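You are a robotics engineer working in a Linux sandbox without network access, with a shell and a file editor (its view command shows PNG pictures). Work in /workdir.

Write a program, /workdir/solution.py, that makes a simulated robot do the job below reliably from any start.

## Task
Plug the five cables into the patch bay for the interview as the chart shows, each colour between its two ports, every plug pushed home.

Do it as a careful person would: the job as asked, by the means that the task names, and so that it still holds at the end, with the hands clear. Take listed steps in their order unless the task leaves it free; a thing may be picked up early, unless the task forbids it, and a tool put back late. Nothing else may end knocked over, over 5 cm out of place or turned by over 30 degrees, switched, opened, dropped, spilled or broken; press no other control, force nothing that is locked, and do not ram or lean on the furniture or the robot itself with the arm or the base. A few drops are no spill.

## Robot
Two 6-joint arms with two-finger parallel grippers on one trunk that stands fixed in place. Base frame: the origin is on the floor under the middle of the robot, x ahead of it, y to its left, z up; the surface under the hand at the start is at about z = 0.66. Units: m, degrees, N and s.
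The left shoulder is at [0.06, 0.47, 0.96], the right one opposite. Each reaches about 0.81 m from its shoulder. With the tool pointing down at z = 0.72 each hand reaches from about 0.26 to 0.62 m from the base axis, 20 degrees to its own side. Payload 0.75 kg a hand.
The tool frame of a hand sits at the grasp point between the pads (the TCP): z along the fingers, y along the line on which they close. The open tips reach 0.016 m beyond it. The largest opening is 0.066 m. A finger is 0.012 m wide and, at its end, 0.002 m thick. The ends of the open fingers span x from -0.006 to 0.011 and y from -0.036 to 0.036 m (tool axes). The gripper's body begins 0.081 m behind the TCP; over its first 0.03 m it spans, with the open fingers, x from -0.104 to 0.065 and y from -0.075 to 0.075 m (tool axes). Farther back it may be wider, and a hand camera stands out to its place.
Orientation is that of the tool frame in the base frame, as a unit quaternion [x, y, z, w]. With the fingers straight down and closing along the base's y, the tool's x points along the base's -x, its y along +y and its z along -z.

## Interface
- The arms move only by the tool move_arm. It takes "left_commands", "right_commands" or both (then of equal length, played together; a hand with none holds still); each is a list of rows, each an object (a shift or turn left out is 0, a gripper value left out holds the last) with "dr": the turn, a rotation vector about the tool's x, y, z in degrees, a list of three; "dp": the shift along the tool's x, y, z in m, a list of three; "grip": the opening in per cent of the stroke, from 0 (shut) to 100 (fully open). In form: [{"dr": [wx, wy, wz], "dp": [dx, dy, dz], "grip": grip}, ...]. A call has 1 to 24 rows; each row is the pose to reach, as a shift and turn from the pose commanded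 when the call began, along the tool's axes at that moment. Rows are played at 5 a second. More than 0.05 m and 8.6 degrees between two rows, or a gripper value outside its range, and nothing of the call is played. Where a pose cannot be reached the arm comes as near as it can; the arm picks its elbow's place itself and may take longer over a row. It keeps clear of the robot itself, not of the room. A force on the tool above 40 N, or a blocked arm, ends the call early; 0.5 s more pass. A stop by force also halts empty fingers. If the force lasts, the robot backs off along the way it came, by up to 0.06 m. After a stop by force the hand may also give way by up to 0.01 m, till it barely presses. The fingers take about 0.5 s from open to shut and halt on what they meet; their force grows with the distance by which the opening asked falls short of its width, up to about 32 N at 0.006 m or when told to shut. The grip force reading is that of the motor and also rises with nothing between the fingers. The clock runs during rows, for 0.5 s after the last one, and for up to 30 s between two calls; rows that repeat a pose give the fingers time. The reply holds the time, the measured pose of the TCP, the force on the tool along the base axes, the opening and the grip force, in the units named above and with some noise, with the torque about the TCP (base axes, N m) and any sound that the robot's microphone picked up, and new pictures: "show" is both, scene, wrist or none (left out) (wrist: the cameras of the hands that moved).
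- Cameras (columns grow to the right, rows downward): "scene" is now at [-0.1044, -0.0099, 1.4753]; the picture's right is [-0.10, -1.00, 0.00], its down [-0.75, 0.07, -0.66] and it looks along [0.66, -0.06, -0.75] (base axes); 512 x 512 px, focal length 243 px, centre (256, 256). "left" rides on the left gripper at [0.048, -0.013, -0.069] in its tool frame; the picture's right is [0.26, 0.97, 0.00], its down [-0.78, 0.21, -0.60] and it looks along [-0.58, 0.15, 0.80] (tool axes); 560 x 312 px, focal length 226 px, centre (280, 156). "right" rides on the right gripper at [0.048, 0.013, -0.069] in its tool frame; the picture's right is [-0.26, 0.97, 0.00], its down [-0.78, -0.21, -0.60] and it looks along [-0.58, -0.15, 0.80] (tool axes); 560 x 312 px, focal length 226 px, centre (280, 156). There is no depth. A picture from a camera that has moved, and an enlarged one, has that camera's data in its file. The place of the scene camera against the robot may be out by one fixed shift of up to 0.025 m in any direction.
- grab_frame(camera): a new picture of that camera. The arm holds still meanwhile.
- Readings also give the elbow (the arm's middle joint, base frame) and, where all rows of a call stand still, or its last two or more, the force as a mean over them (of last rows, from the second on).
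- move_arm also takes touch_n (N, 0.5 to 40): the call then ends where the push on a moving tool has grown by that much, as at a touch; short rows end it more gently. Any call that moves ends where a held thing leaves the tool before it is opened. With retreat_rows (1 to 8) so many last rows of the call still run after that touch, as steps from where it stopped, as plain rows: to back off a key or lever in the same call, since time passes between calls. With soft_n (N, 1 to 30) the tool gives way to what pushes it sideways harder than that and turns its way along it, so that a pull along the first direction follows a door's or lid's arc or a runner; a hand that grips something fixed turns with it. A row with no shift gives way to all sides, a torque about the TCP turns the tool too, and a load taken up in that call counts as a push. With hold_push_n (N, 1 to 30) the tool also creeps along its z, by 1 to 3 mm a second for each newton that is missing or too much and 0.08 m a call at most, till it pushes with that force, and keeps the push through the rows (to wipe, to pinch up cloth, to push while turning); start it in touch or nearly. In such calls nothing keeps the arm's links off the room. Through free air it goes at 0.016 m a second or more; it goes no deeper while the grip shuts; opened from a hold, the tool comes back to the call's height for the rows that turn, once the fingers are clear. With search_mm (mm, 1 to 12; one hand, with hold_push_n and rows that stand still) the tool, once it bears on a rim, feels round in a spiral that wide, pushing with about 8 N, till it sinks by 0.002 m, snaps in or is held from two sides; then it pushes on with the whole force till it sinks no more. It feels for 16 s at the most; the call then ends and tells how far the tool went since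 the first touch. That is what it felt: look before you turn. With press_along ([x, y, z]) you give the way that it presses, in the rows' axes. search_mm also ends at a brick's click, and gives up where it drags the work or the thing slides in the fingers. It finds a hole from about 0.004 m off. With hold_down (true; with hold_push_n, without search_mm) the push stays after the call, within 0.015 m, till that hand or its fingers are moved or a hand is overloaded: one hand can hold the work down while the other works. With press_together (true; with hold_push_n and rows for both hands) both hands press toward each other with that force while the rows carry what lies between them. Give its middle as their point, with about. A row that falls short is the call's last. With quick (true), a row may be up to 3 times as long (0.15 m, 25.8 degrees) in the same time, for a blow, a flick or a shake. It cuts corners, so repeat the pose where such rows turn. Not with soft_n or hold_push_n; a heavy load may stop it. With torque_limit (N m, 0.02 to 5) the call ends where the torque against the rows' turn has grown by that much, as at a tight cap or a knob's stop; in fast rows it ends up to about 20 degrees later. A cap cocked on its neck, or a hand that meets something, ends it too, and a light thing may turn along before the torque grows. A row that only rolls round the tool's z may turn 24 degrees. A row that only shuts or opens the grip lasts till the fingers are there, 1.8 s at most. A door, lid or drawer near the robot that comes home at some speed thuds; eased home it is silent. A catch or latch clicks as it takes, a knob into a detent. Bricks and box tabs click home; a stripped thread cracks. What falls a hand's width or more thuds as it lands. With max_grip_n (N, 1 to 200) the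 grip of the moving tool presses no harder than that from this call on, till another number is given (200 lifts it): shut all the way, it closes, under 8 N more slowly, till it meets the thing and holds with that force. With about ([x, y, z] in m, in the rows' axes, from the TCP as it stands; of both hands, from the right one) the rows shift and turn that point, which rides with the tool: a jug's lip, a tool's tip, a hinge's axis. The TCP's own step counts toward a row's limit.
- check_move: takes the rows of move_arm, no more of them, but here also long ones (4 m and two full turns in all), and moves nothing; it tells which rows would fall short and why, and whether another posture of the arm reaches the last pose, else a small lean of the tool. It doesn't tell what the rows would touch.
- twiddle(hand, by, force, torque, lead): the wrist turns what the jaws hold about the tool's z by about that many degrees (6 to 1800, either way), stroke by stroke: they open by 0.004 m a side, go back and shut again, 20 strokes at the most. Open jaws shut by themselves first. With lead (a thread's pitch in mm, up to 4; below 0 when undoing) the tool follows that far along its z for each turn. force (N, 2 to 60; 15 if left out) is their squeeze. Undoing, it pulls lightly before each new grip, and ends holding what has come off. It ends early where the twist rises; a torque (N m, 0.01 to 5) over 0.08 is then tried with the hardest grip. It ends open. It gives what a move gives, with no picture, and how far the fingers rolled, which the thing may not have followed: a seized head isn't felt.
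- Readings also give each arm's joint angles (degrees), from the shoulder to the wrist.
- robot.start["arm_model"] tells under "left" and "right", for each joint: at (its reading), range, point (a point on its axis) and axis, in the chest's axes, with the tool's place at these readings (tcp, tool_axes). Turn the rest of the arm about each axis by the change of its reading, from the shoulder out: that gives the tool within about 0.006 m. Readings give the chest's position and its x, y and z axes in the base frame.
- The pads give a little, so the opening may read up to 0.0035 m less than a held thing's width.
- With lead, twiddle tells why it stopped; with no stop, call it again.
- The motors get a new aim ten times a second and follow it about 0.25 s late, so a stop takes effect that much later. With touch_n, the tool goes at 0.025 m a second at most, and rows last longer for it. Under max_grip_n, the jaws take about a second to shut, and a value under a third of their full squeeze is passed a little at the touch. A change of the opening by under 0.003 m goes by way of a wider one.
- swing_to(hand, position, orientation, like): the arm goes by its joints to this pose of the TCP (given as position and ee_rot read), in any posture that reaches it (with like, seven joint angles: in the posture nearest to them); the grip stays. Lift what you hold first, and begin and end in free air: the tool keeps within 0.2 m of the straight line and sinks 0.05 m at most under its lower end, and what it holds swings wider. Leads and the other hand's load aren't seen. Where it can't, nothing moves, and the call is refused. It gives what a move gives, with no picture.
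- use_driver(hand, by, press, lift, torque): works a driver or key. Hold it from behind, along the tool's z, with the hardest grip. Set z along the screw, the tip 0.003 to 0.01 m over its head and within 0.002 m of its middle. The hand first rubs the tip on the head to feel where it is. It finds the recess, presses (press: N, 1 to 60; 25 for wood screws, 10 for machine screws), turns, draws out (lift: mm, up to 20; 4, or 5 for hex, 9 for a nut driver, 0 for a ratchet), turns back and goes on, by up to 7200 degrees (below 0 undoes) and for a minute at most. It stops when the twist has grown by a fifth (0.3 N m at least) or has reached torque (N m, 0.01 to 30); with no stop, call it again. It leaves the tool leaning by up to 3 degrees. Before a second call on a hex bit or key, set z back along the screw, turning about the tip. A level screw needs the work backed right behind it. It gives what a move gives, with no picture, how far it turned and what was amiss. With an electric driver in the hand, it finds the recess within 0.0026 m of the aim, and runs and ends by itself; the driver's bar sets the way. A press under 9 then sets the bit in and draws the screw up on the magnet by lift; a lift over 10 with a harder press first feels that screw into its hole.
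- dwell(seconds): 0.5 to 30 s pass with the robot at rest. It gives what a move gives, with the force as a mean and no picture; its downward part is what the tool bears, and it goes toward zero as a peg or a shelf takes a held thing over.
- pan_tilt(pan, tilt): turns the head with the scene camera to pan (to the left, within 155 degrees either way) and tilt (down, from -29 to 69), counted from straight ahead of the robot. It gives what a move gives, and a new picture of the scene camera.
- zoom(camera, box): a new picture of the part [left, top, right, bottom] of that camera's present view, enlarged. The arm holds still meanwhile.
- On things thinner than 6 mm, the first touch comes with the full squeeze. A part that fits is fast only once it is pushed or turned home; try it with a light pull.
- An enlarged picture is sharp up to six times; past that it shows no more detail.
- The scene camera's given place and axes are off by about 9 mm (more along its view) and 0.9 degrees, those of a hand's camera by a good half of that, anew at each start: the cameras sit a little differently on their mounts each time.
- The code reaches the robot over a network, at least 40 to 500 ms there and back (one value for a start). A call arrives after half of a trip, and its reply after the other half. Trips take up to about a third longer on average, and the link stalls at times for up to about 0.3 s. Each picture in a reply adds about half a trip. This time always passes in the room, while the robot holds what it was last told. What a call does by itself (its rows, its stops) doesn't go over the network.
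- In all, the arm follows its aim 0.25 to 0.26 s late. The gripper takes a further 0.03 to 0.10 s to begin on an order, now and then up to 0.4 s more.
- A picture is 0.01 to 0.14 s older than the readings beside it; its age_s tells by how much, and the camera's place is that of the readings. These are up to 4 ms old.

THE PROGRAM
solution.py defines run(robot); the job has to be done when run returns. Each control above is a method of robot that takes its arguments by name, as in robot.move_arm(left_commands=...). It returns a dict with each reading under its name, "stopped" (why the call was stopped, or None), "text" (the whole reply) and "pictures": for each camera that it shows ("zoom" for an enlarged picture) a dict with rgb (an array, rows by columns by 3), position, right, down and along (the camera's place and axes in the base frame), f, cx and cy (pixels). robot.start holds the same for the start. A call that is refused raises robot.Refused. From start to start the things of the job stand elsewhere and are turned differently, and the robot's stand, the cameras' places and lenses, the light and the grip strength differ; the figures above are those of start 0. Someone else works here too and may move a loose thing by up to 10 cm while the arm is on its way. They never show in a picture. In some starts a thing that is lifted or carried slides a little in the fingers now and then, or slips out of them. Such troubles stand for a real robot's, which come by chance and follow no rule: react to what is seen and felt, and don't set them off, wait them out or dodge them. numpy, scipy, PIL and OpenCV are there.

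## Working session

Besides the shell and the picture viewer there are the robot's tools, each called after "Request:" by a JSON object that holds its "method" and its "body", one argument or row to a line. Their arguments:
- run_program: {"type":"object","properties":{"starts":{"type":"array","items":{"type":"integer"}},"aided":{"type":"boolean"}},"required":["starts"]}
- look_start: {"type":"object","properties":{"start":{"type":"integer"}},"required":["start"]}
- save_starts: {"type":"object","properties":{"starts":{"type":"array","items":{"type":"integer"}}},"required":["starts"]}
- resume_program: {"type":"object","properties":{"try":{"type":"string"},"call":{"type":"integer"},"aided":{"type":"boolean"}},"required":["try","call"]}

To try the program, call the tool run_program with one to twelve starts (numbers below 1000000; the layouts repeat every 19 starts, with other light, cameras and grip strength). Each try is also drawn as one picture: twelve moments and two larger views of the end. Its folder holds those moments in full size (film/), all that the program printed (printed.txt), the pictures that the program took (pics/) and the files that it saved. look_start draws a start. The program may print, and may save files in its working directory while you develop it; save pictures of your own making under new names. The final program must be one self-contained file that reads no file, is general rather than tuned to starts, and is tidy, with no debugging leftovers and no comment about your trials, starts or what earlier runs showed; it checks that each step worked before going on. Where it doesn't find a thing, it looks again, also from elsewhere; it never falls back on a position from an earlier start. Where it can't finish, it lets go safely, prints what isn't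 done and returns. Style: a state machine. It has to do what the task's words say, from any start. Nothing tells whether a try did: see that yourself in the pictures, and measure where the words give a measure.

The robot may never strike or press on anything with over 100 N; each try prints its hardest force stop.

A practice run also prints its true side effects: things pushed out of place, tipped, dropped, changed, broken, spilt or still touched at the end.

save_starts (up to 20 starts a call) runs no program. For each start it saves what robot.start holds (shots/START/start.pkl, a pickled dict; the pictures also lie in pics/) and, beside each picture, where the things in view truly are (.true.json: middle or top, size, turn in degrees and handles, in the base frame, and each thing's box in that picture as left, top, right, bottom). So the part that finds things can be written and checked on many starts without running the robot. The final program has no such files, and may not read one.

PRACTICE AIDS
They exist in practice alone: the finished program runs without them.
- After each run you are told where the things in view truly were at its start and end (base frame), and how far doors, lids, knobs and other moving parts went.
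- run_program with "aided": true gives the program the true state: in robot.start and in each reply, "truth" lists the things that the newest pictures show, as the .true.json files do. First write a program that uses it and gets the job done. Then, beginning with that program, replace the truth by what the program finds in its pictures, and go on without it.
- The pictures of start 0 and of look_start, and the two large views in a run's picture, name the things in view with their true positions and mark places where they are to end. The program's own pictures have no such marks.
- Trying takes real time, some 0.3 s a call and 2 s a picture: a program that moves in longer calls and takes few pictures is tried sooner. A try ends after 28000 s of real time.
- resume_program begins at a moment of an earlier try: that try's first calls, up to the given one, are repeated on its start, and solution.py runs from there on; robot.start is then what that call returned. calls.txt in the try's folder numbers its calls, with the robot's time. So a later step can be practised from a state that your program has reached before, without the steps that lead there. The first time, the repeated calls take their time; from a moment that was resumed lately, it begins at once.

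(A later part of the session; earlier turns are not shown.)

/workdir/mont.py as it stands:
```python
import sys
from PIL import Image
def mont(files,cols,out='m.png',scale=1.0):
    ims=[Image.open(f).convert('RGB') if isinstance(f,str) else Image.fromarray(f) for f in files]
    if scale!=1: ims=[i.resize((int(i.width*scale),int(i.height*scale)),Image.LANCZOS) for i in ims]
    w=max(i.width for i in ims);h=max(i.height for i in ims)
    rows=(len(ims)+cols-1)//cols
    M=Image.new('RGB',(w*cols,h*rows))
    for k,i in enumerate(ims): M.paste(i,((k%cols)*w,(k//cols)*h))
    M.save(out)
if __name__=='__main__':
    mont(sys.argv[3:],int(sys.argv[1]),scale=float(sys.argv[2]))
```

Request:
{"method": "run_program", "body": {
  "starts": [0,6,12,3],
  "aided": true
}}

```text
start 0: the program ran to its end; ended at 53 s after 31 calls; force stops 1, the hardest at 40 N; side effects: patch yellow lead b is still touched; patch unit is still touched; picture: runs/008_start0/film.png
truly, at the start (base frame, m): red patch cable middle [0.359, 0.361, 0.667]; red jack plug middle [0.502, 0.4, 0.671], turned -83.0 degrees; red jack plug middle [0.507, 0.36, 0.671], turned -83.0 degrees; blue patch cable middle [0.369, 0.283, 0.667]; blue jack plug middle [0.512, 0.322, 0.671], turned -83.0 degrees; blue jack plug middle [0.517, 0.283, 0.671], turned -83.0 degrees; yellow patch cable middle [0.379, 0.206, 0.667]; yellow jack plug middle [0.522, 0.245, 0.671], turned -83.0 degrees; yellow jack plug middle [0.527, 0.205, 0.671], turned -83.0 degrees; green patch cable middle [0.411, -0.474, 0.667]; green jack plug middle [0.558, -0.46, 0.671], turned -92.0 degrees; green jack plug middle [0.557, -0.5, 0.671], turned -92.0 degrees; purple patch cable middle [0.408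, -0.552, 0.667]; purple jack plug middle [0.555, -0.538, 0.671], turned -92.0 degrees; purple jack plug middle [0.554, -0.578, 0.671], turned -92.0 degrees; patch bay middle [0.565, -0.11, 0.704], turned -90.0 degrees
truly, at the end (base frame, m): red patch cable middle [0.359, 0.36, 0.667]; red jack plug middle [0.507, 0.36, 0.672], turned -83.0 degrees; blue patch cable middle [0.369, 0.283, 0.667]; yellow patch cable middle [0.41, 0.017, 0.67]; yellow jack plug middle [0.444, -0.096, 0.689], turned -138.0 degrees; green patch cable middle [0.411, -0.474, 0.667]; green jack plug middle [0.557, -0.5, 0.671], turned -92.0 degrees; purple patch cable middle [0.408, -0.552, 0.667]; purple jack plug middle [0.555, -0.538, 0.671], turned -92.0 degrees; purple jack plug middle [0.554, -0.578, 0.671], turned -92.0 degrees; patch bay middle [0.567, -0.109, 0.704], turned -91.0 degrees; wide cable tray middle [0.406, 0.288, 0.666], turned -83.0 degrees; narrow cable tray middle [0.446, -0.514, 0.666], turned -92.0 degrees

start 6: the program crashed; ended at 19 s after 9 calls; force stops 4, the hardest at 55 N; side effects: patch unit is still touched; picture: runs/008_start6/film.png
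truly, at the start (base frame, m): red patch cable middle [0.412, 0.405, 0.667]; red jack plug middle [0.558, 0.38, 0.671], turned -92.0 degrees; blue patch cable middle [0.41, 0.327, 0.667]; blue jack plug middle [0.557, 0.342, 0.671], turned -92.0 degrees; blue jack plug middle [0.555, 0.302, 0.671], turned -92.0 degrees; yellow patch cable middle [0.407, 0.249, 0.667]; yellow jack plug middle [0.554, 0.264, 0.671], turned -92.0 degrees; yellow jack plug middle [0.553, 0.224, 0.671], turned -92.0 degrees; green patch cable middle [0.406, -0.438, 0.667]; green jack plug middle [0.55, -0.405, 0.671], turned -85.0 degrees; green jack plug middle [0.554, -0.445, 0.671], turned -85.0 degrees; purple patch cable middle [0.413, -0.516, 0.667]; purple jack plug middle [0.557, -0.482, 0.671], turned -85.0 degrees; purple jack plug middle [0.561, -0.522, 0.671], turned -85.0 degrees; patch bay middle [0.515, -0.06, 0.704], turned -90.0 degrees; wide cable tray middle [0.446, 0.326, 0.666], turned -92.0 degrees
truly, at the end (base frame, m): red patch cable middle [0.412, 0.405, 0.667]; red jack plug middle [0.559, 0.42, 0.671], turned -92.0 degrees; red jack plug middle [0.558, 0.38, 0.671], turned -92.0 degrees; blue patch cable middle [0.41, 0.327, 0.667]; blue jack plug middle [0.557, 0.342, 0.671], turned -92.0 degrees; blue jack plug middle [0.555, 0.302, 0.671], turned -92.0 degrees; yellow patch cable middle [0.407, 0.249, 0.667]; yellow jack plug middle [0.554, 0.264, 0.671], turned -92.0 degrees; green patch cable middle [0.406, -0.438, 0.667]; purple patch cable middle [0.413, -0.516, 0.667]; purple jack plug middle [0.561, -0.522, 0.671], turned -85.0 degrees; patch bay middle [0.515, -0.06, 0.704], turned -90.0 degrees; wide cable tray middle [0.446, 0.326, 0.666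], turned -92.0 degrees
orce on the tool passed its limit at 43 N (the readings are from after the stop); the commanded pose is now the measured one
STOP stopped in row 3 (left hand): the force on the tool passed its limit at 55 N (the readings are from after the stop); the commanded pose is now the measured one
STOP stopped in row 5 (left hand): the force on the tool passed its limit at 47 N (the readings are from after the stop); the commanded pose is now the measured one
down l t 5.5 p [0.5317 0.178  0.7823] off [0. 0. 0.] [0. 0. 0.] f [-0.6 -1.3  1.8] m [-0.15, -0.71, 0.25] w 0.0299 q [31.7 52.1 60.5  0.2 66.1 38.6]
grip l t 7.1 p [0.5315 0.1788 0.7821] off [-0.2  0.8 -0.2] [ 0.1  0.1 -0.5] f [-1.   0.1  0.6] m [-0.12, -0.5, 0.13] w 0.0 q [31.6 52.1 60.6  0.2 66.2 38.1]
(array([0.553, 0.224, 0.671]), -2.0, 0)
lift l t 8.7 p [0.5285 0.1822 0.8676] off [ -3.2   4.2 -14.7] [ 0.9  1.5 -1.3] f [ 0.3 -0.4 -1.4] m [-0.02, -0.08, 0.01] w 0.0 q [31.4 46.1 55.1  0.3 79.4 37.3]
give l t 14.2 p [0.3572 0.0182 0.8076] off [-2.8 10.8  2.4] [ 0.6 -0.6 -1.4] f [-1.8  1.5  2. ] m [0.03, -0.07, 0.02] w 0.0 q [ 44.   38.  104.   97.6  36.8 -42.1]
[0.554 0.264 0.671] -2.0 0
STOP stopped in row 7 (left hand): the arm was blocked (hand on the other arm); the commanded pose is now the measured one
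STOP stopped in row 9 (right hand): the force on the tool passed its limit at 40 N (the readings are from after the stop) (hand on the other arm); the commanded pose is now the measured one
take r t 19.2 p [0.4713 0.114  0.776 ] off [0. 0. 0.] [0. 0. 0.] f [ 0.8 -0.4 -1.7] m [-0.08, -0.03, -0.07] w 0.0325 q [ 50.4  63.9  58.2  89.2  16.1 -19.4]
Traceback (most recent call last):
  File "solution.py", line 124, in run
    L,a,hole=prepare(robot)
             ~~~~~~~^^^^^^^
  File "solution.py", line 102, in prepare
    r=R_.to(g-RR[:,2]*0.003-[0,0,0.003],step=0.01,show='wrist',tag='take'); R_.say('take'); print(held(r,'yellow',L.p))
                                                                                                  ~~~~^^^^^^^^^^^^^^^^
  File "solution.py", line 67, in held
    c,yaw,tilt=min(plugs(r,col),key=lambda p:np.linalg.norm(np.array(p[0])-near))
               ~~~^^^^^^^^^^^^^^^^^^^^^^^^^^^^^^^^^^^^^^^^^^^^^^^^^^^^^^^^^^^^^^^
ValueError: min() iterable argument is empty

start 12: the program ran to its end; ended at 48 s after 32 calls; force stops 1, the hardest at 50 N; side effects: patch yellow lead b is still touched; patch unit is still touched; picture: runs/008_start12/film.png
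truly, at the start (base frame, m): red patch cable middle [0.335, 0.346, 0.667]; red jack plug middle [0.482, 0.361, 0.671], turned -92.0 degrees; red jack plug middle [0.48, 0.321, 0.671], turned -92.0 degrees; blue patch cable middle [0.332, 0.268, 0.667]; blue jack plug middle [0.479, 0.283, 0.671], turned -92.0 degrees; blue jack plug middle [0.478, 0.243, 0.671], turned -92.0 degrees; yellow patch cable middle [0.329, 0.19, 0.667]; yellow jack plug middle [0.476, 0.205, 0.671], turned -92.0 degrees; yellow jack plug middle [0.475, 0.165, 0.671], turned -92.0 degrees; green patch cable middle [0.323, -0.453, 0.667]; green jack plug middle [0.471, -0.452, 0.671], turned -97.0 degrees; green jack plug middle [0.466, -0.492, 0.671], turned -97.0 degrees; purple patch cable middle [0.313, -0.531, 0.667]; purple jack plug middle [0.461, -0.529, 0.671], turned -97.0 degrees; purple jack plug middle [0.456, -0.569, 0.671], turned -97.0 degrees; patch bay middle [0.515, -0.11, 0.704], turned -90.0 degrees
truly, at the end (base frame, m): red patch cable middle [0.336, 0.345, 0.667]; red jack plug middle [0.483, 0.36, 0.672], turned -92.0 degrees; red jack plug middle [0.481, 0.32, 0.672], turned -92.0 degrees; blue patch cable middle [0.332, 0.268, 0.667]; blue jack plug middle [0.479, 0.282, 0.672], turned -92.0 degrees; blue jack plug middle [0.478, 0.242, 0.672], turned -92.0 degrees; yellow patch cable middle [0.317, 0.057, 0.668]; yellow jack plug middle [0.474, 0.206, 0.672], turned -62.0 degrees; yellow jack plug middle [0.387, -0.067, 0.691], turned -87.0 degrees; green patch cable middle [0.323, -0.453, 0.667]; green jack plug middle [0.471, -0.452, 0.671], turned -97.0 degrees; green jack plug middle [0.466, -0.492, 0.671], turned -97.0 degrees; purple patch cable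 middle [0.313, -0.531, 0.667]; purple jack plug middle [0.461, -0.529, 0.671], turned -97.0 degrees; purple jack plug middle [0.456, -0.569, 0.671], turned -97.0 degrees; patch bay middle [0.515, -0.11, 0.704], turned -90.0 degrees

start 3: the program ran to its end; ended at 43 s after 31 calls; force stops 0; side effects: patch yellow lead b is still touched; picture: runs/008_start3/film.png
truly, at the start (base frame, m): red patch cable middle [0.347, 0.366, 0.667]; red jack plug middle [0.488, 0.41, 0.671], turned -81.0 degrees; red jack plug middle [0.495, 0.37, 0.671], turned -81.0 degrees; blue patch cable middle [0.36, 0.289, 0.667]; blue jack plug middle [0.501, 0.333, 0.671], turned -81.0 degrees; blue jack plug middle [0.508, 0.293, 0.671], turned -81.0 degrees; yellow patch cable middle [0.373, 0.212, 0.667]; yellow jack plug middle [0.514, 0.256, 0.671], turned -81.0 degrees; yellow jack plug middle [0.52, 0.216, 0.671], turned -81.0 degrees; green patch cable middle [0.456, -0.476, 0.667]; green jack plug middle [0.598, -0.434, 0.671], turned -81.0 degrees; green jack plug middle [0.604, -0.474, 0.671], turned -81.0 degrees; purple patch cable middle [0.468, -0.553, 0.667]; purple jack plug middle [0.609, -0.511, 0.671], turned -81.0 degrees; purple jack plug middle [0.615, -0.551, 0.671], turned -81.0 degrees; patch bay middle [0.565, -0.11, 0.704], turned -90.0 degrees
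truly, at the end (base frame, m): red patch cable middle [0.348, 0.365, 0.667]; red jack plug middle [0.489, 0.409, 0.672], turned -81.0 degrees; red jack plug middle [0.495, 0.37, 0.672], turned -81.0 degrees; blue patch cable middle [0.36, 0.289, 0.667]; blue jack plug middle [0.501, 0.332, 0.672], turned -81.0 degrees; yellow patch cable middle [0.367, 0.066, 0.667]; yellow jack plug middle [0.453, -0.085, 0.692], turned -142.0 degrees; green patch cable middle [0.456, -0.476, 0.667]; green jack plug middle [0.598, -0.434, 0.671], turned -81.0 degrees; green jack plug middle [0.604, -0.474, 0.671], turned -81.0 degrees; purple patch cable middle [0.468, -0.553, 0.667]; patch bay middle [0.565, -0.11, 0.704], turned -90.0 degrees; wide cable tray middle [0.396, 0.294, 0.666], turned -81.0 degrees; narrow cable tray middle [0.498, -0.509, 0.666], turned -81.0 degrees
```

```bash
cd /workdir; for d in $(ls -d runs/* | tail -4); do echo $d; cat $d/printed.txt | grep -v '^ *$' | sed 's/ m \[[^]]*\]//; s/ q \[.*//; s/array//' | cut -c1-230 ; done;  python3 mont.py 4 0.8 $(ls $d/pics/*.png | tail -n +4)
```

```text
runs/008_start0
down l t 5.4 p [0.5473 0.2049 0.6805] off [-0.5 -2.7  5.5] [-0.5  0.5  0.2] f [-6.6  3.7  6.5] w 0.0302
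grip l t 7.0 p [0.5493 0.2051 0.6798] off [ 1.5 -2.5  4.8] [-0.7 -0.2  0.5] f [1.2 0.5 7.3] w 0.005
(([0.528, 0.203, 0.671]), 9.0, 0)
lift l t 8.4 p [0.5458 0.2051 0.7616] off [ -2.   -2.5 -13.4] [-0.2  0.9  0.2] f [ 5.  -2.1 -3. ] w 0.005
give l t 14.0 p [0.3605 0.0081 0.8076] off [0.5 0.7 2.4] [ 0.3 -0.5 -0.2] f [-1.6  1.8  1.6] w 0.005
[0.347 0.004 0.803] 3.0 0
take r t 17.0 p [ 0.3366 -0.0023  0.803 ] off [ 0.4 -3.4  1.3] [-0.2 -0.  -0. ] f [-2.  -3.1  1.7] w 0.033
(([0.348, 0.003, 0.804]), 4.0, -1)
taken r t 18.6 p [ 0.3369 -0.0023  0.8023] off [ 0.7 -3.4  0.6] [-0.3  0.6 -0.5] f [-2.4 -4.1  1. ] w 0.0104
(([0.348, 0.004, 0.804]), 4.0, -2)
(([0.348, 0.004, 0.805]), 3.0, -1)
watch l t 24.0 p [0.3275 0.1403 0.8066] off [ 1.2 -1.  -3.8] [-0.1  0.7  0.3] f [ 1.5 -2.2 -2.9] w 0.0658
(([0.348, 0.004, 0.805]), 3.0, -1)
[ 0.402 -0.094  0.792] 183.0 1
al r t 35.4 p [ 0.4239 -0.0909  0.7106] off [-1.1  1.1  1.6] [ 0.   0.1 -0.1] f [-5.4 -4.3  1.4] w 0.0104
    [ 0.408 -0.093  0.713] -25.0 -2 err [38.     16.2716 -7.7783]
al r t 37.7 p [ 0.4319 -0.094   0.7091] off [-31.1  -3.    9.1] [  0.    1.  -15.8] f [-6.4 -4.9  1.9] w 0.0104
    [ 0.416 -0.099  0.712] -21.0 -3 err [30.     19.8282 -6.1674]
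al r t 40.4 p [ 0.4416 -0.0894  0.7021] off [-51.4  -5.4  10.1] [  0.3   0.9 -15.8] f [-4.4 -4.2  2.2] w 0.0104
    [ 0.427 -0.1    0.705] -16.0 -5 err [19.     17.7738  2.0543]
al r t 43.5 p [ 0.4457 -0.0865  0.6946] off [-66.3 -10.5   3.6] [ -1.1   1.6 -17.8] f [-22.9 -16.8   7.1] w 0.0104
    [ 0.434 -0.101  0.697] -32.0 -7 err [12.     28.5477 11.2761]
STOP stopped in row 3 (right hand): the force on the tool passed its limit at 40 N (the readings are from after the stop); the commanded pose is now the measured one
al r t 46.2 p [ 0.4463 -0.0825  0.6937] off [-24.3   2.8   2. ] [-0.4  0.2 -2.5] f [-17.4 -11.6   7.6] w 0.0104
    [ 0.435 -0.097  0.696] -37.0 -7 err [11.     27.602  12.2761]
ALIGNED [0.4706, -0.0853, 0.6917] [0.927127025104255, 0.3490478228278155, -0.010001370281599295, 0.1360186358297505]
push r t 48.1 p [ 0.4461 -0.0825  0.6938] off [-29.5   2.8   2.1] [-0.4  0.2 -2.6] f [-23.  -17.5   5.9] w 0.0104
    (([ 0.435, -0.097,  0.696]), -36.0, -7)
soft r t 52.2 p [ 0.455  -0.0817  0.6882] off [-20.6   3.6  -3.5] [ 2.3 -6.2  1.1] f [-13.2   0.2   0.6] w 0.0104
    (([ 0.444, -0.096,  0.689]), -48.0, -13) None ['t: 52.2', 'stops so far: 1, the hardest at 40 N']
runs/008_start12
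down l t 5.0 p [0.4939 0.1646 0.6799] off [-2.1  0.3  4.9] [0.2 0.3 0.3] f [-5.8  4.2  5.7] w 0.0302
grip l t 6.5 p [0.4962 0.1653 0.6796] off [0.2 1.  4.6] [-0.1  0.5 -0.1] f [-4.6  4.   4.4] w 0.0048
(([0.475, 0.167, 0.671]), -2.0, 0)
lift l t 7.9 p [0.494  0.1633 0.7642] off [ -2.   -1.  -10.8] [0.1 1.  0.1] f [ 6.1 -3.9 -1.8] w 0.0048
give l t 13.1 p [0.3586 0.0081 0.8066] off [-1.4  0.7  1.4] [ 0.5 -0.3  0. ] f [-2.3  2.2  1.6] w 0.0048
[0.347 0.002 0.805] 1.0 1
take r t 15.9 p [ 0.3395 -0.0031  0.8053] off [ 3.3 -2.6  1.8] [-0.1 -0.2 -0.2] f [-0.6 -2.8  1.7] w 0.0331
(([0.348, 0.001, 0.806]), 1.0, 1)
taken r t 17.5 p [0.3385 0.0001 0.807 ] off [2.3 0.6 3.5] [ 0.1 -0.7  0.2] f [-1.4 -2.5  2.3] w 0.0122
(([0.348, 0.   , 0.804]), 2.0, 1)
(([0.348, 0.   , 0.804]), 2.0, 0)
watch l t 22.7 p [0.2773 0.1407 0.8084] off [ 1.  -0.6 -2. ] [-0.   0.2  0.3] f [ 2.  -2.2 -2.3] w 0.0658
(([0.348, 0.   , 0.804]), 2.0, 0)
[ 0.346 -0.048  0.783] 10.0 -2
al r t 28.3 p [ 0.3769 -0.0096  0.7264] off [ 1.9 82.4 17.4] [25.2 -0.5 -0.1] f [-1.6 -1.4  2.8] w 0.012
    [ 0.387 -0.011  0.725] 3.0 -3 err [  9.     -82.8326 -19.1674]
al r t 31.0 p [ 0.3907 -0.0088  0.7204] off [  6.7 164.2  32.4] [24.3  2.9  3.4] f [-6.9 -3.5  3. ] w 0.012
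    [ 0.401 -0.009  0.719] 7.0 -4 err [ -5.     -87.2761 -12.5565]
al r t 33.8 p [ 0.3918 -0.0064  0.7077] off [ 12.8 249.6  34.7] [23.9  6.1 11.4] f [-12.8  -6.4   4.3] w 0.012
    [ 0.401 -0.007  0.707] -18.0 1 err [ -5.     -74.0044  -3.6109]
al r t 36.4 p [ 0.396  -0.0008  0.6963] off [ 22.  340.2  26.3] [22.3 10.  -3.8] f [-15.9  -4.3   0.6] w 0.0115
    [ 0.403 -0.003  0.698] -52.0 15 err [ -7.    -57.235  -3.163]
STOP stopped in row 3 (right hand): the force on the tool passed its limit at 50 N (the readings are from after the stop); the commanded pose is now the measured one
al r t 39.9 p [ 0.3571 -0.0672  0.6906] off [0. 0. 0.] [0. 0. 0.] f [-5.9 -2.8  6.5] w 0.011
    [ 0.363 -0.063  0.691] 21.0 12 err [ 33.     -41.8282   5.6696]
ALIGNED [0.3571, -0.0672, 0.6906] [-0.3231546665207527, 0.8874247343774231, 0.3281570607393402, 0.019009098030632516]
push r t 41.5 p [ 0.3567 -0.0676  0.6904] off [-5.4 -0.4 -0.2] [-0.3  0.1  0.1] f [-3.3 -1.4 -0.3] w 0.011
    (([ 0.363, -0.063,  0.691]), 21.0, 12)
push r t 42.6 p [ 0.358  -0.0656  0.6918] off [-9.1  1.6  1.2] [-0.8  1.6 -1.2] f [-11.6  -6.9   5.2] w 0.011
    (([ 0.364, -0.061,  0.692]), 22.0, 10)
push r t 43.7 p [ 0.3587 -0.0642  0.6928] off [-13.4   3.    2.2] [-1.   2.9 -2.2] f [-19.3 -10.8  12.8] w 0.011
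    (([ 0.365, -0.06 ,  0.693]), 22.0, 9)
soft r t 47.8 p [ 0.3794 -0.0701  0.6899] off [ 7.3 -2.9 -0.7] [ -2.3  -5.  -11.1] f [-6.4  4.2  0.4] w 0.011
    (([ 0.387, -0.067,  0.69 ]), 3.0, 15) None ['t: 47.8', 'stops so far: 1, the hardest at 50 N']
runs/008_start3
down l t 5.0 p [0.5404 0.215  0.6857] off [-0.3 -4.3 10.7] [-0.4  0.2 -0.5] f [-9.8  4.8 15.6] w 0.0293
grip l t 6.3 p [0.5411 0.2082 0.6847] off [  0.4 -11.1   9.7] [-0.9 -0.4 -0.5] f [-4.5  0.8  9.9] w 0.0047
(([0.522, 0.199, 0.672]), 8.0, -8)
lift l t 7.7 p [0.5408 0.2167 0.7615] off [  0.1  -2.6 -13.5] [-0.2  1.1  0.1] f [ 5.7 -3.  -1.8] w 0.0047
give l t 12.9 p [0.3601 0.0097 0.8079] off [0.1 2.3 2.7] [ 0.3 -0.6 -0.2] f [-0.9  1.1  1.8] w 0.0047
[0.349 0.003 0.799] 1.0 -5
take r t 15.4 p [ 0.3427 -0.003   0.8031] off [ 4.4 -3.5  4.6] [ 0.2 -0.2 -0.4] f [-1.4 -5.2  4.4] w 0.0331
(([0.353, 0.005, 0.797]), 2.0, -5)
taken r t 16.9 p [ 0.3415 -0.0022  0.8024] off [ 3.2 -2.7  3.9] [ 0.  -0.2 -0.3] f [-2.4 -3.5  2.9] w 0.0129
(([0.353, 0.004, 0.796]), 2.0, -2)
(([0.351, 0.005, 0.795]), 2.0, -3)
watch l t 21.7 p [0.3247 0.1412 0.8079] off [-1.6 -0.1 -2.5] [0.2 0.6 0.6] f [ 2.1 -2.  -3.1] w 0.0655
(([0.35 , 0.006, 0.794]), 2.0, -3)
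[ 0.382 -0.089  0.774] 29.0 -6
al r t 27.4 p [ 0.4251 -0.0915  0.7127] off [0.1 0.5 3.7] [ 0.1 -0.2 -0.1] f [-2.1 -1.3  2.3] w 0.0125
    [ 0.425 -0.092  0.695] -25.0 -1 err [21.     15.2716  9.6109]
al r t 30.4 p [ 0.4461 -0.0926  0.7218] off [ 0.1 -0.6  3.8] [-0.1 -0.1 -0. ] f [-2.8 -2.2  1.3] w 0.0125
    [ 0.448 -0.092  0.706] -12.0 1 err [-2.      7.3304 -2.6109]
al r t 32.9 p [ 0.4422 -0.0918  0.7183] off [-1.8  0.2  2.3] [ 0.2 -0.4  0. ] f [-2.8 -2.1  1.4] w 0.0125
    [ 0.444 -0.091  0.704] -1.0 1 err [ 2.     -0.3891 -0.6109]
ALIGNED [0.44399999999999984, -0.092, 0.716] [-0.060716722258822554, 0.9775320256345879, 0.10278945689664523, 0.17372088546797512]
push r t 34.2 p [ 0.4473 -0.0912  0.7193] off [-1.7  0.8  3.3] [ 0.2 -0.4  0. ] f [-2.2 -2.8  0.8] w 0.0125
    (([ 0.45 , -0.09 ,  0.705]), -1.0, 1)
push r t 35.2 p [ 0.4482 -0.0901  0.7178] off [-5.8  1.9  1.8] [-0.2  0.   0.4] f [-6.5 -3.7  2.7] w 0.0125
    (([ 0.45 , -0.089,  0.703]), -12.0, 3)
push r t 36.2 p [ 0.4486 -0.0886  0.7153] off [-10.4   3.4  -0.7] [-0.5  0.6  0.3] f [-9.4 -6.7  3. ] w 0.0125
    (([ 0.45 , -0.088,  0.701]), -29.0, 6)
push r t 37.2 p [ 0.4492 -0.0872  0.7124] off [-14.8   4.8  -3.6] [-0.7  1.   0.6] f [-11.4  -7.1   1.9] w 0.0129
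    (([ 0.451, -0.086,  0.698]), -41.0, 11)
push r t 38.2 p [ 0.4499 -0.0861  0.7097] off [-19.1   5.9  -6.3] [-1.1  1.5  0.7] f [-13.5  -7.3   2.4] w 0.0129
    (([ 0.451, -0.085,  0.696]), -45.0, 15)
push r t 39.2 p [ 0.4509 -0.0854  0.7067] off [-23.1   6.6  -9.3] [-1.4  2.   0.8] f [-14.3  -7.9   0. ] w 0.0129
    (([ 0.452, -0.084,  0.693]), -51.0, 20)
soft r t 42.9 p [ 0.4512 -0.0856  0.7063] off [-22.8   6.4  -9.7] [-1.5  2.1  2.1] f [-14.5  -5.3   0.6] w 0.0129
    (([ 0.453, -0.085,  0.692]), -52.0, 21) None ['t: 42.9']
runs/008_start6
STOP stopped in row 7 (left hand): the force on the tool passed its limit at 43 N (the readings are from after the stop); the commanded pose is now the measured one
STOP stopped in row 3 (left hand): the force on the tool passed its limit at 55 N (the readings are from after the stop); the commanded pose is now the measured one
STOP stopped in row 5 (left hand): the force on the tool passed its limit at 47 N (the readings are from after the stop); the commanded pose is now the measured one
down l t 5.5 p [0.5317 0.178  0.7823] off [0. 0. 0.] [0. 0. 0.] f [-0.6 -1.3  1.8] w 0.0299
grip l t 7.1 p [0.5315 0.1788 0.7821] off [-0.2  0.8 -0.2] [ 0.1  0.1 -0.5] f [-1.   0.1  0.6] w 0.0
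(([0.553, 0.224, 0.671]), -2.0, 0)
lift l t 8.7 p [0.5285 0.1822 0.8676] off [ -3.2   4.2 -14.7] [ 0.9  1.5 -1.3] f [ 0.3 -0.4 -1.4] w 0.0
give l t 14.2 p [0.3572 0.0182 0.8076] off [-2.8 10.8  2.4] [ 0.6 -0.6 -1.4] f [-1.8  1.5  2. ] w 0.0
[0.554 0.264 0.671] -2.0 0
STOP stopped in row 7 (left hand): the arm was blocked (hand on the other arm); the commanded pose is now the measured one
STOP stopped in row 9 (right hand): the force on the tool passed its limit at 40 N (the readings are from after the stop) (hand on the other arm); the commanded pose is now the measured one
take r t 19.2 p [0.4713 0.114  0.776 ] off [0. 0. 0.] [0. 0. 0.] f [ 0.8 -0.4 -1.7] w 0.0325
Traceback (most recent call last):
  File "solution.py", line 124, in run
    L,a,hole=prepare(robot)
             ~~~~~~~^^^^^^^
  File "solution.py", line 102, in prepare
    r=R_.to(g-RR[:,2]*0.003-[0,0,0.003],step=0.01,show='wrist',tag='take'); R_.say('take'); print(held(r,'yellow',L.p))
                                                                                                  ~~~~^^^^^^^^^^^^^^^^
  File "solution.py", line 67, in held
    c,yaw,tilt=min(plugs(r,col),key=lambda p:np.linalg.norm(np.(p[0])-near))
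               ~~~^^^^^^^^^^^^^^^^^^^^^^^^^^^^^^^^^^^^^^^^^^^^^^^^^^^^^^^^^^^^^^^
ValueError: min() iterable argument is empty
```

View /workdir/m.png

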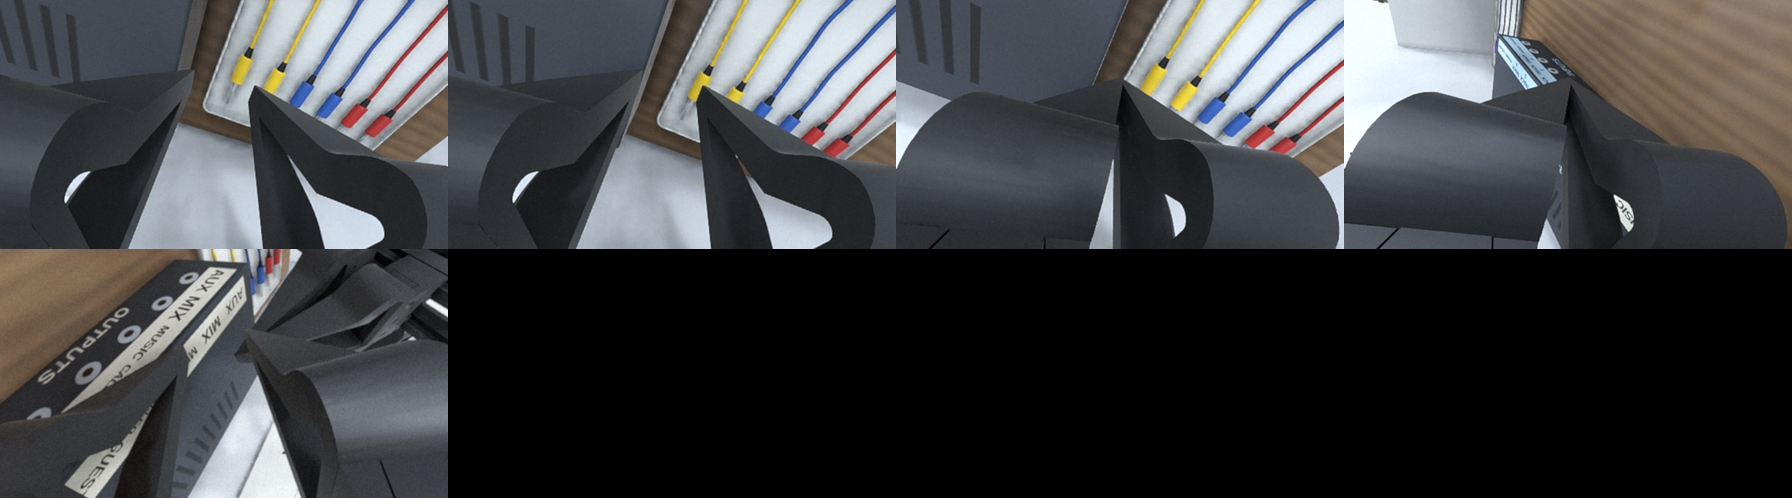

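```bash
cd /workdir; ls; cat lib1.py; cat kin.py | head -80
```

```text
exp_pre.py
fitk.py
fitk2.py
geo.py
kin.py
lib0.py
lib1.py
m.png
mont.py
pics
runs
shots
solution.py
start0
import numpy as np, pickle
from scipy.spatial.transform import Rotation as Rot
np.set_printoptions(precision=4,suppress=True,linewidth=200)
DOWN=np.array([[-1.,0,0],[0,1,0],[0,0,-1]])
def Rz(a): return Rot.from_euler('z',a,degrees=True).as_matrix()
def Ry(a): return Rot.from_euler('y',a,degrees=True).as_matrix()
def Rx(a): return Rot.from_euler('x',a,degrees=True).as_matrix()
def rv(R): return Rot.from_matrix(R).as_rotvec()
def ex(v): return Rot.from_rotvec(v).as_matrix()
LOG=[]
class Kin:
    def __init__(s,start,side):
        m=start['arm_model'][side]; s.use=[0,1,3,4,5,6]
        s.at=np.radians(m['at'])[s.use]; s.lim=np.radians(m['range'])[s.use]
        s.pt=np.array(m['point'])[s.use]+start['chest position']; s.ax=np.array(m['axis'])[s.use]; s.ax/=np.linalg.norm(s.ax,axis=1)[:,None]
        s.tcp=np.array(m['tcp'])+start['chest position']; s.R0=Rot.from_matrix(np.array(m['tool_axes']).T).as_matrix()
    def fk(s,q):
        R=np.eye(3);t=np.zeros(3);A=[];P=[]
        Rs=Rot.from_rotvec(s.ax*(q-s.at)[:,None]).as_matrix()
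        for a,p,Ri in zip(s.ax,s.pt,Rs):
            A.append(R@a);P.append(R@p+t); t=R@(p-Ri@p)+t; R=R@Ri
        p=R@s.tcp+t; A=np.array(A);P=np.array(P)
        return p,R@s.R0,np.vstack([np.cross(A,p-P).T,A.T])
    def ik(s,p,R,q=None):
        q=s.at.copy() if q is None else q.copy()
        for i in range(60):
            p1,R1,J=s.fk(q); e=np.r_[p-p1,rv(R@R1.T)]
            if np.abs(e).max()<1e-6: return q
            d=np.linalg.solve(J.T@J+1e-6*np.eye(6),J.T@e); d*=min(1,0.3/np.abs(d).max())
            q=np.clip(q+d,s.lim[:,0],s.lim[:,1])
        return None
class Arm:
    def __init__(s,robot,side):
        s.robot=robot; s.side=side; s.take(robot.start); s.cp=s.p.copy(); s.cR=s.R.copy()
        s.kin=Kin(robot.start if 'arm_model' in robot.start else pickle.load(open('/workdir/shots/0/start.pkl','rb')),side)
    def take(s,r):
        s.r=r
        s.p=np.array(r[s.side+'_position']); s.R=Rot.from_quat(r[s.side+'_ee_rot']).as_matrix()
        s.f=np.array(r[s.side+'_ft_force']); s.w=r[s.side+'_grip_width']; s.q=np.radians(r[s.side+'_joint angles'])[[0,1,3,4,5,6]]
    def path(s,poses,grip=None,step=0.04,astep=7,hold=0,tag='',**kw):
        seq=[];p0,R0=s.cp,s.cR
        for p,R in poses:
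            p=np.asarray(p,float); v=rv(R@R0.T)
            n=int(max(1,np.ceil(np.linalg.norm(p-p0)/step-1e-6),np.ceil(np.degrees(np.linalg.norm(v))/astep)))
            seq+=[(p0+(p-p0)*k/n,ex(v*k/n)@R0) for k in range(1,n+1)]; p0,R0=p,R
        seq+=[seq[-1]]*hold
        while seq:
            part,seq=seq[:24],seq[24:]
            rows=[dict(dp=(s.cR.T@(p-s.cp)).tolist(),dr=np.degrees(rv(s.cR.T@R)).tolist()) for p,R in part]
            if grip is not None:
                for r in rows: r['grip']=grip
            k=dict(kw)
            if seq: k.pop('show',None)
            r=s.robot.move_arm(**{s.side+'_commands':rows},**k)
            s.take(r); s.cp,s.cR=part[-1]
            if r['stopped']:
                print('STOP',r['stopped']); s.cp,s.cR=s.p.copy(),s.R.copy(); break
        LOG.append(dict(side=s.side,tag=tag,cp=s.cp,cR=s.cR,r=r))
        return r
    def to(s,p,R=None,**kw): return s.path([(p,s.cR if R is None else R)],**kw)
    def rel(s,d,dR=np.eye(3),**kw): return s.to(s.cp+d,dR@s.cR,**kw)
    def say(s,tag=''):
        print(tag,s.side[0],'t',s.r['t'],'p',s.p,'off',((s.p-s.cp)*1000).round(1),np.degrees(rv(s.R@s.cR.T)).round(1),'f',s.f,'m',s.r[s.side+'_torque'],'w',s.w,'q',np.degrees(s.q).round(1))
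def plugs(r,col): return [(t['centre'],t['yaw'],t['tilt']) for t in r.get('truth',[]) if t['name']==col+' jack plug']
def thing(r,n): return [t for t in r['truth'] if t['name']==n][0]
def held(r,col,near):
    c,yaw,tilt=min(plugs(r,col),key=lambda p:np.linalg.norm(np.array(p[0])-near))
    return np.array(c),yaw+90,tilt-90
def save(): pickle.dump(LOG,open('log.pkl','wb'))
CAM={'left':(np.array([0.048,-0.013,-0.069]),np.array([[0.26,0.97,0.0],[-0.78,0.21,-0.60],[-0.58,0.15,0.80]]).T),
     'right':(np.array([0.048,0.013,-0.069]),np.array([[-0.26,0.97,0.0],[-0.78,-0.21,-0.60],[-0.58,-0.15,0.80]]).T)}
def watch_pose(side,target,az=52,el=25,dist=0.38,th=15):
    sg=1 if side=='left' else -1
    ray=Rz(-sg*az)@Ry(el)@np.array([1.,0,0])
    R=Rz(-sg*(az-5))@Ry(-th)@DOWN
    return np.asarray(target)-dist*ray-R@CAM[side][0],R
def zoom_at(a,target,times=6):
    t,Rc=CAM[a.side]; c=(a.R@Rc).T@(np.asarray(target)-a.p-a.R@t)
    u,v=280+226*c[0]/c[2],156+226*c[1]/c[2]; w,h=280/times,156/times
    u=np.clip(u,w,560-w);v=np.clip(v,h,312-h)
    r=a.robot.zoom(camera=a.side,box=[int(u-w),int(v-h),int(u+w),int(v+h)])
    LOG.append(dict(tag='zoom',cam=a.side,r=r,state=a.r)); return r
import numpy as np, pickle
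from scipy.spatial.transform import Rotation as Rot
from lib0 import *
class Kin:
    def __init__(s,start,side):
        m=start['arm_model'][side]; s.use=[0,1,3,4,5,6]
        s.at=np.radians(m['at'])[s.use]; s.lim=np.radians(m['range'])[s.use]
        s.pt=np.array(m['point'])[s.use]+start['chest position']; s.ax=np.array(m['axis'])[s.use]; s.ax/=np.linalg.norm(s.ax,axis=1)[:,None]
        s.tcp=np.array(m['tcp'])+start['chest position']; s.R0=Rot.from_matrix(np.array(m['tool_axes']).T).as_matrix()
    def fk(s,q):
        R=np.eye(3);t=np.zeros(3);A=[];P=[]
        Rs=Rot.from_rotvec(s.ax*(q-s.at)[:,None]).as_matrix()
        for a,p,Ri in zip(s.ax,s.pt,Rs):
            A.append(R@a);P.append(R@p+t); t=R@(p-Ri@p)+t; R=R@Ri
        p=R@s.tcp+t; A=np.array(A);P=np.array(P)
        return p,R@s.R0,np.vstack([np.cross(A,p-P).T,A.T])
    def ik(s,p,R,q=None):
        q=s.at.copy() if q is None else q.copy()
        for i in range(60):
            p1,R1,J=s.fk(q); e=np.r_[p-p1,Rot.from_matrix(R@R1.T).as_rotvec()]
            if np.abs(e).max()<1e-5: return q
            d=np.linalg.solve(J.T@J+1e-5*np.eye(6),J.T@e); d*=min(1,0.3/np.abs(d).max())
            q=np.clip(q+d,s.lim[:,0],s.lim[:,1])
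        return None
if __name__=='__main__':
    st=pickle.load(open('shots/0/start.pkl','rb')); k=Kin(st,'right')
    for x in (0.47,0.42,0.35,0.3):
      for th in (0,15,30):
        for roll in (0,20):
            o=[]
            for y in (-0.27,-0.2,-0.1,-0.05,0,0.05,0.1,0.15):
                q=k.ik(np.array([x,y,0.71]),Rx(roll)@Ry(-th)@DOWN)
                o.append('   --   ' if q is None else '%3.0f/%4.0f'%(np.degrees(q[2]),np.degrees(q[4])))
            print(x,th,roll,' '.join(o))
```

```bash
cd /workdir; cat exp_pre.py; ls runs/008_start0 runs/008_start0/pics | head -60; cat mont.py
```

```text
def prepare(robot):
    L=Arm(robot,'left'); R_=Arm(robot,'right')
    LOG.append(dict(start=robot.start))
    bay=np.array(thing(robot.start,'patch bay')['centre']); xp=bay[0]-0.08
    P=plugs(robot.start,'yellow')
    c,yaw,_=min(P,key=lambda p:p[0][1]); c=np.array(c)
    R=Rz(yaw+90)@DOWN; ax=Rz(yaw+90)@[1,0,0]
    g=c+0.021*ax+[0,0,0.009]
    L.to(g+[0,0,0.08],R,grip=45,show='wrist',tag='over')
    L.to(g+[0,0,0.03],R,show='wrist',tag='over')
    L.to(g+[0,0,-0.005],R,step=0.01,tag='down'); L.say('down')
    r=L.rel([0,0,0],grip=0,hold=2,show='wrist',tag='grip'); L.say('grip'); print(held(r,'yellow',L.p))
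    r=L.rel([0,0,0.10]); L.say('lift')
    H=np.array([0.36,0,0.80])
    RL=Rx(-55)@DOWN; RR=Rx(55)@Ry(-15)@DOWN
    R_.to(H-[0.03,0,0]-RR[:,2]*0.09,RR,grip=50)
    r=L.path([([0.36,0.12,0.80],Rx(-30)@DOWN),(H-RL[:,2]*0.009,RL)],show='wrist',tag='give'); L.say('give'); c,yw,tl=held(r,'yellow',L.p); print(c,yw,tl)
    ax=Rz(yw)@Ry(-tl)@[1,0,0]; g=c-0.010*ax
    R_.to(g-RR[:,2]*0.04,show='wrist',tag='take')
    r=R_.to(g-RR[:,2]*0.003-[0,0,0.003],step=0.01,show='wrist',tag='take'); R_.say('take'); print(held(r,'yellow',L.p))
    r=R_.rel([0,0,0],grip=0,hold=2,show='wrist',tag='taken'); R_.say('taken'); print(held(r,'yellow',L.p))
    r=L.rel([0,0,0],grip=40,hold=1); print(held(r,'yellow',L.p))
    hole=np.array([xp,bay[1]+0.018-0.036*(bay[1]>-0.08),0.704])
    wp,wR=watch_pose('left',hole)
    r=L.path([(L.cp-RL[:,2]*0.06,RL)]); L.to(wp,wR,grip=100); L.say('watch'); print(held(r,'yellow',L.p))
    RI=Rx(10)@Ry(-15)@DOWN
    r=R_.to(hole+[-0.10,0,0.085],RI,show='wrist',tag='raised')
    c,yw,tl=held(r,'yellow',R_.p); print(c,yw,tl)
    RI=Rz(-yw)@Ry(tl)@RI
    r=R_.to(hole+[-0.085,0,0.005],RI,show='wrist',tag='low')
    for i in range(5):
        r=R_.rel([0.025,0,0],step=0.005,tag='runup'); c,yw,tl=held(r,'yellow',R_.p)
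        tip=c+0.035*np.array([1,np.radians(yw),np.radians(tl)])
        e=hole-[0.004,0,0]-tip
        R_.say('al'); print('   ',c,yw,tl,'err',e*1000)
        if i==4 or (np.abs(e[1:]).max()<0.0008 and abs(e[0])<0.002 and abs(yw)<2 and abs(tl)<2): break
        R_.to(R_.cp+e-[0.025,0,0]-0.035*np.array([0,np.radians(-yw),np.radians(-tl)]),Rz(-yw)@Ry(tl)@R_.cR)
    zoom_at(L,hole-[0.015,0,-0.01],5)
    LOG.append(dict(tag='own',r=robot.grab_frame(camera='right')))
    return L,R_,hole
runs/008_start0:
calls.txt
film
film.png
log.pkl
pics
printed.txt
solution.py

runs/008_start0/pics:
000_left.json
000_left.png
000_right.json
000_right.png
000_scene.json
000_scene.png
001_left.json
001_left.png
002_left.json
002_left.png
005_left.json
005_left.png
009_left.json
009_left.png
010_right.json
010_right.png
011_right.json
011_right.png
013_right.json
013_right.png
018_right.json
018_right.png
021_right.json
021_right.png
033_zoom.json
033_zoom.png
034_right.json
034_right.png
036_zoom.json
036_zoom.png
039_zoom.json
039_zoom.png
import sys
from PIL import Image
def mont(files,cols,out='m.png',scale=1.0):
    ims=[Image.open(f).convert('RGB') if isinstance(f,str) else Image.fromarray(f) for f in files]
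    if scale!=1: ims=[i.resize((int(i.width*scale),int(i.height*scale)),Image.LANCZOS) for i in ims]
    w=max(i.width for i in ims);h=max(i.height for i in ims)
    rows=(len(ims)+cols-1)//cols
    M=Image.new('RGB',(w*cols,h*rows))
    for k,i in enumerate(ims): M.paste(i,((k%cols)*w,(k//cols)*h))
    M.save(out)
if __name__=='__main__':
    mont(sys.argv[3:],int(sys.argv[1]),scale=float(sys.argv[2]))
```

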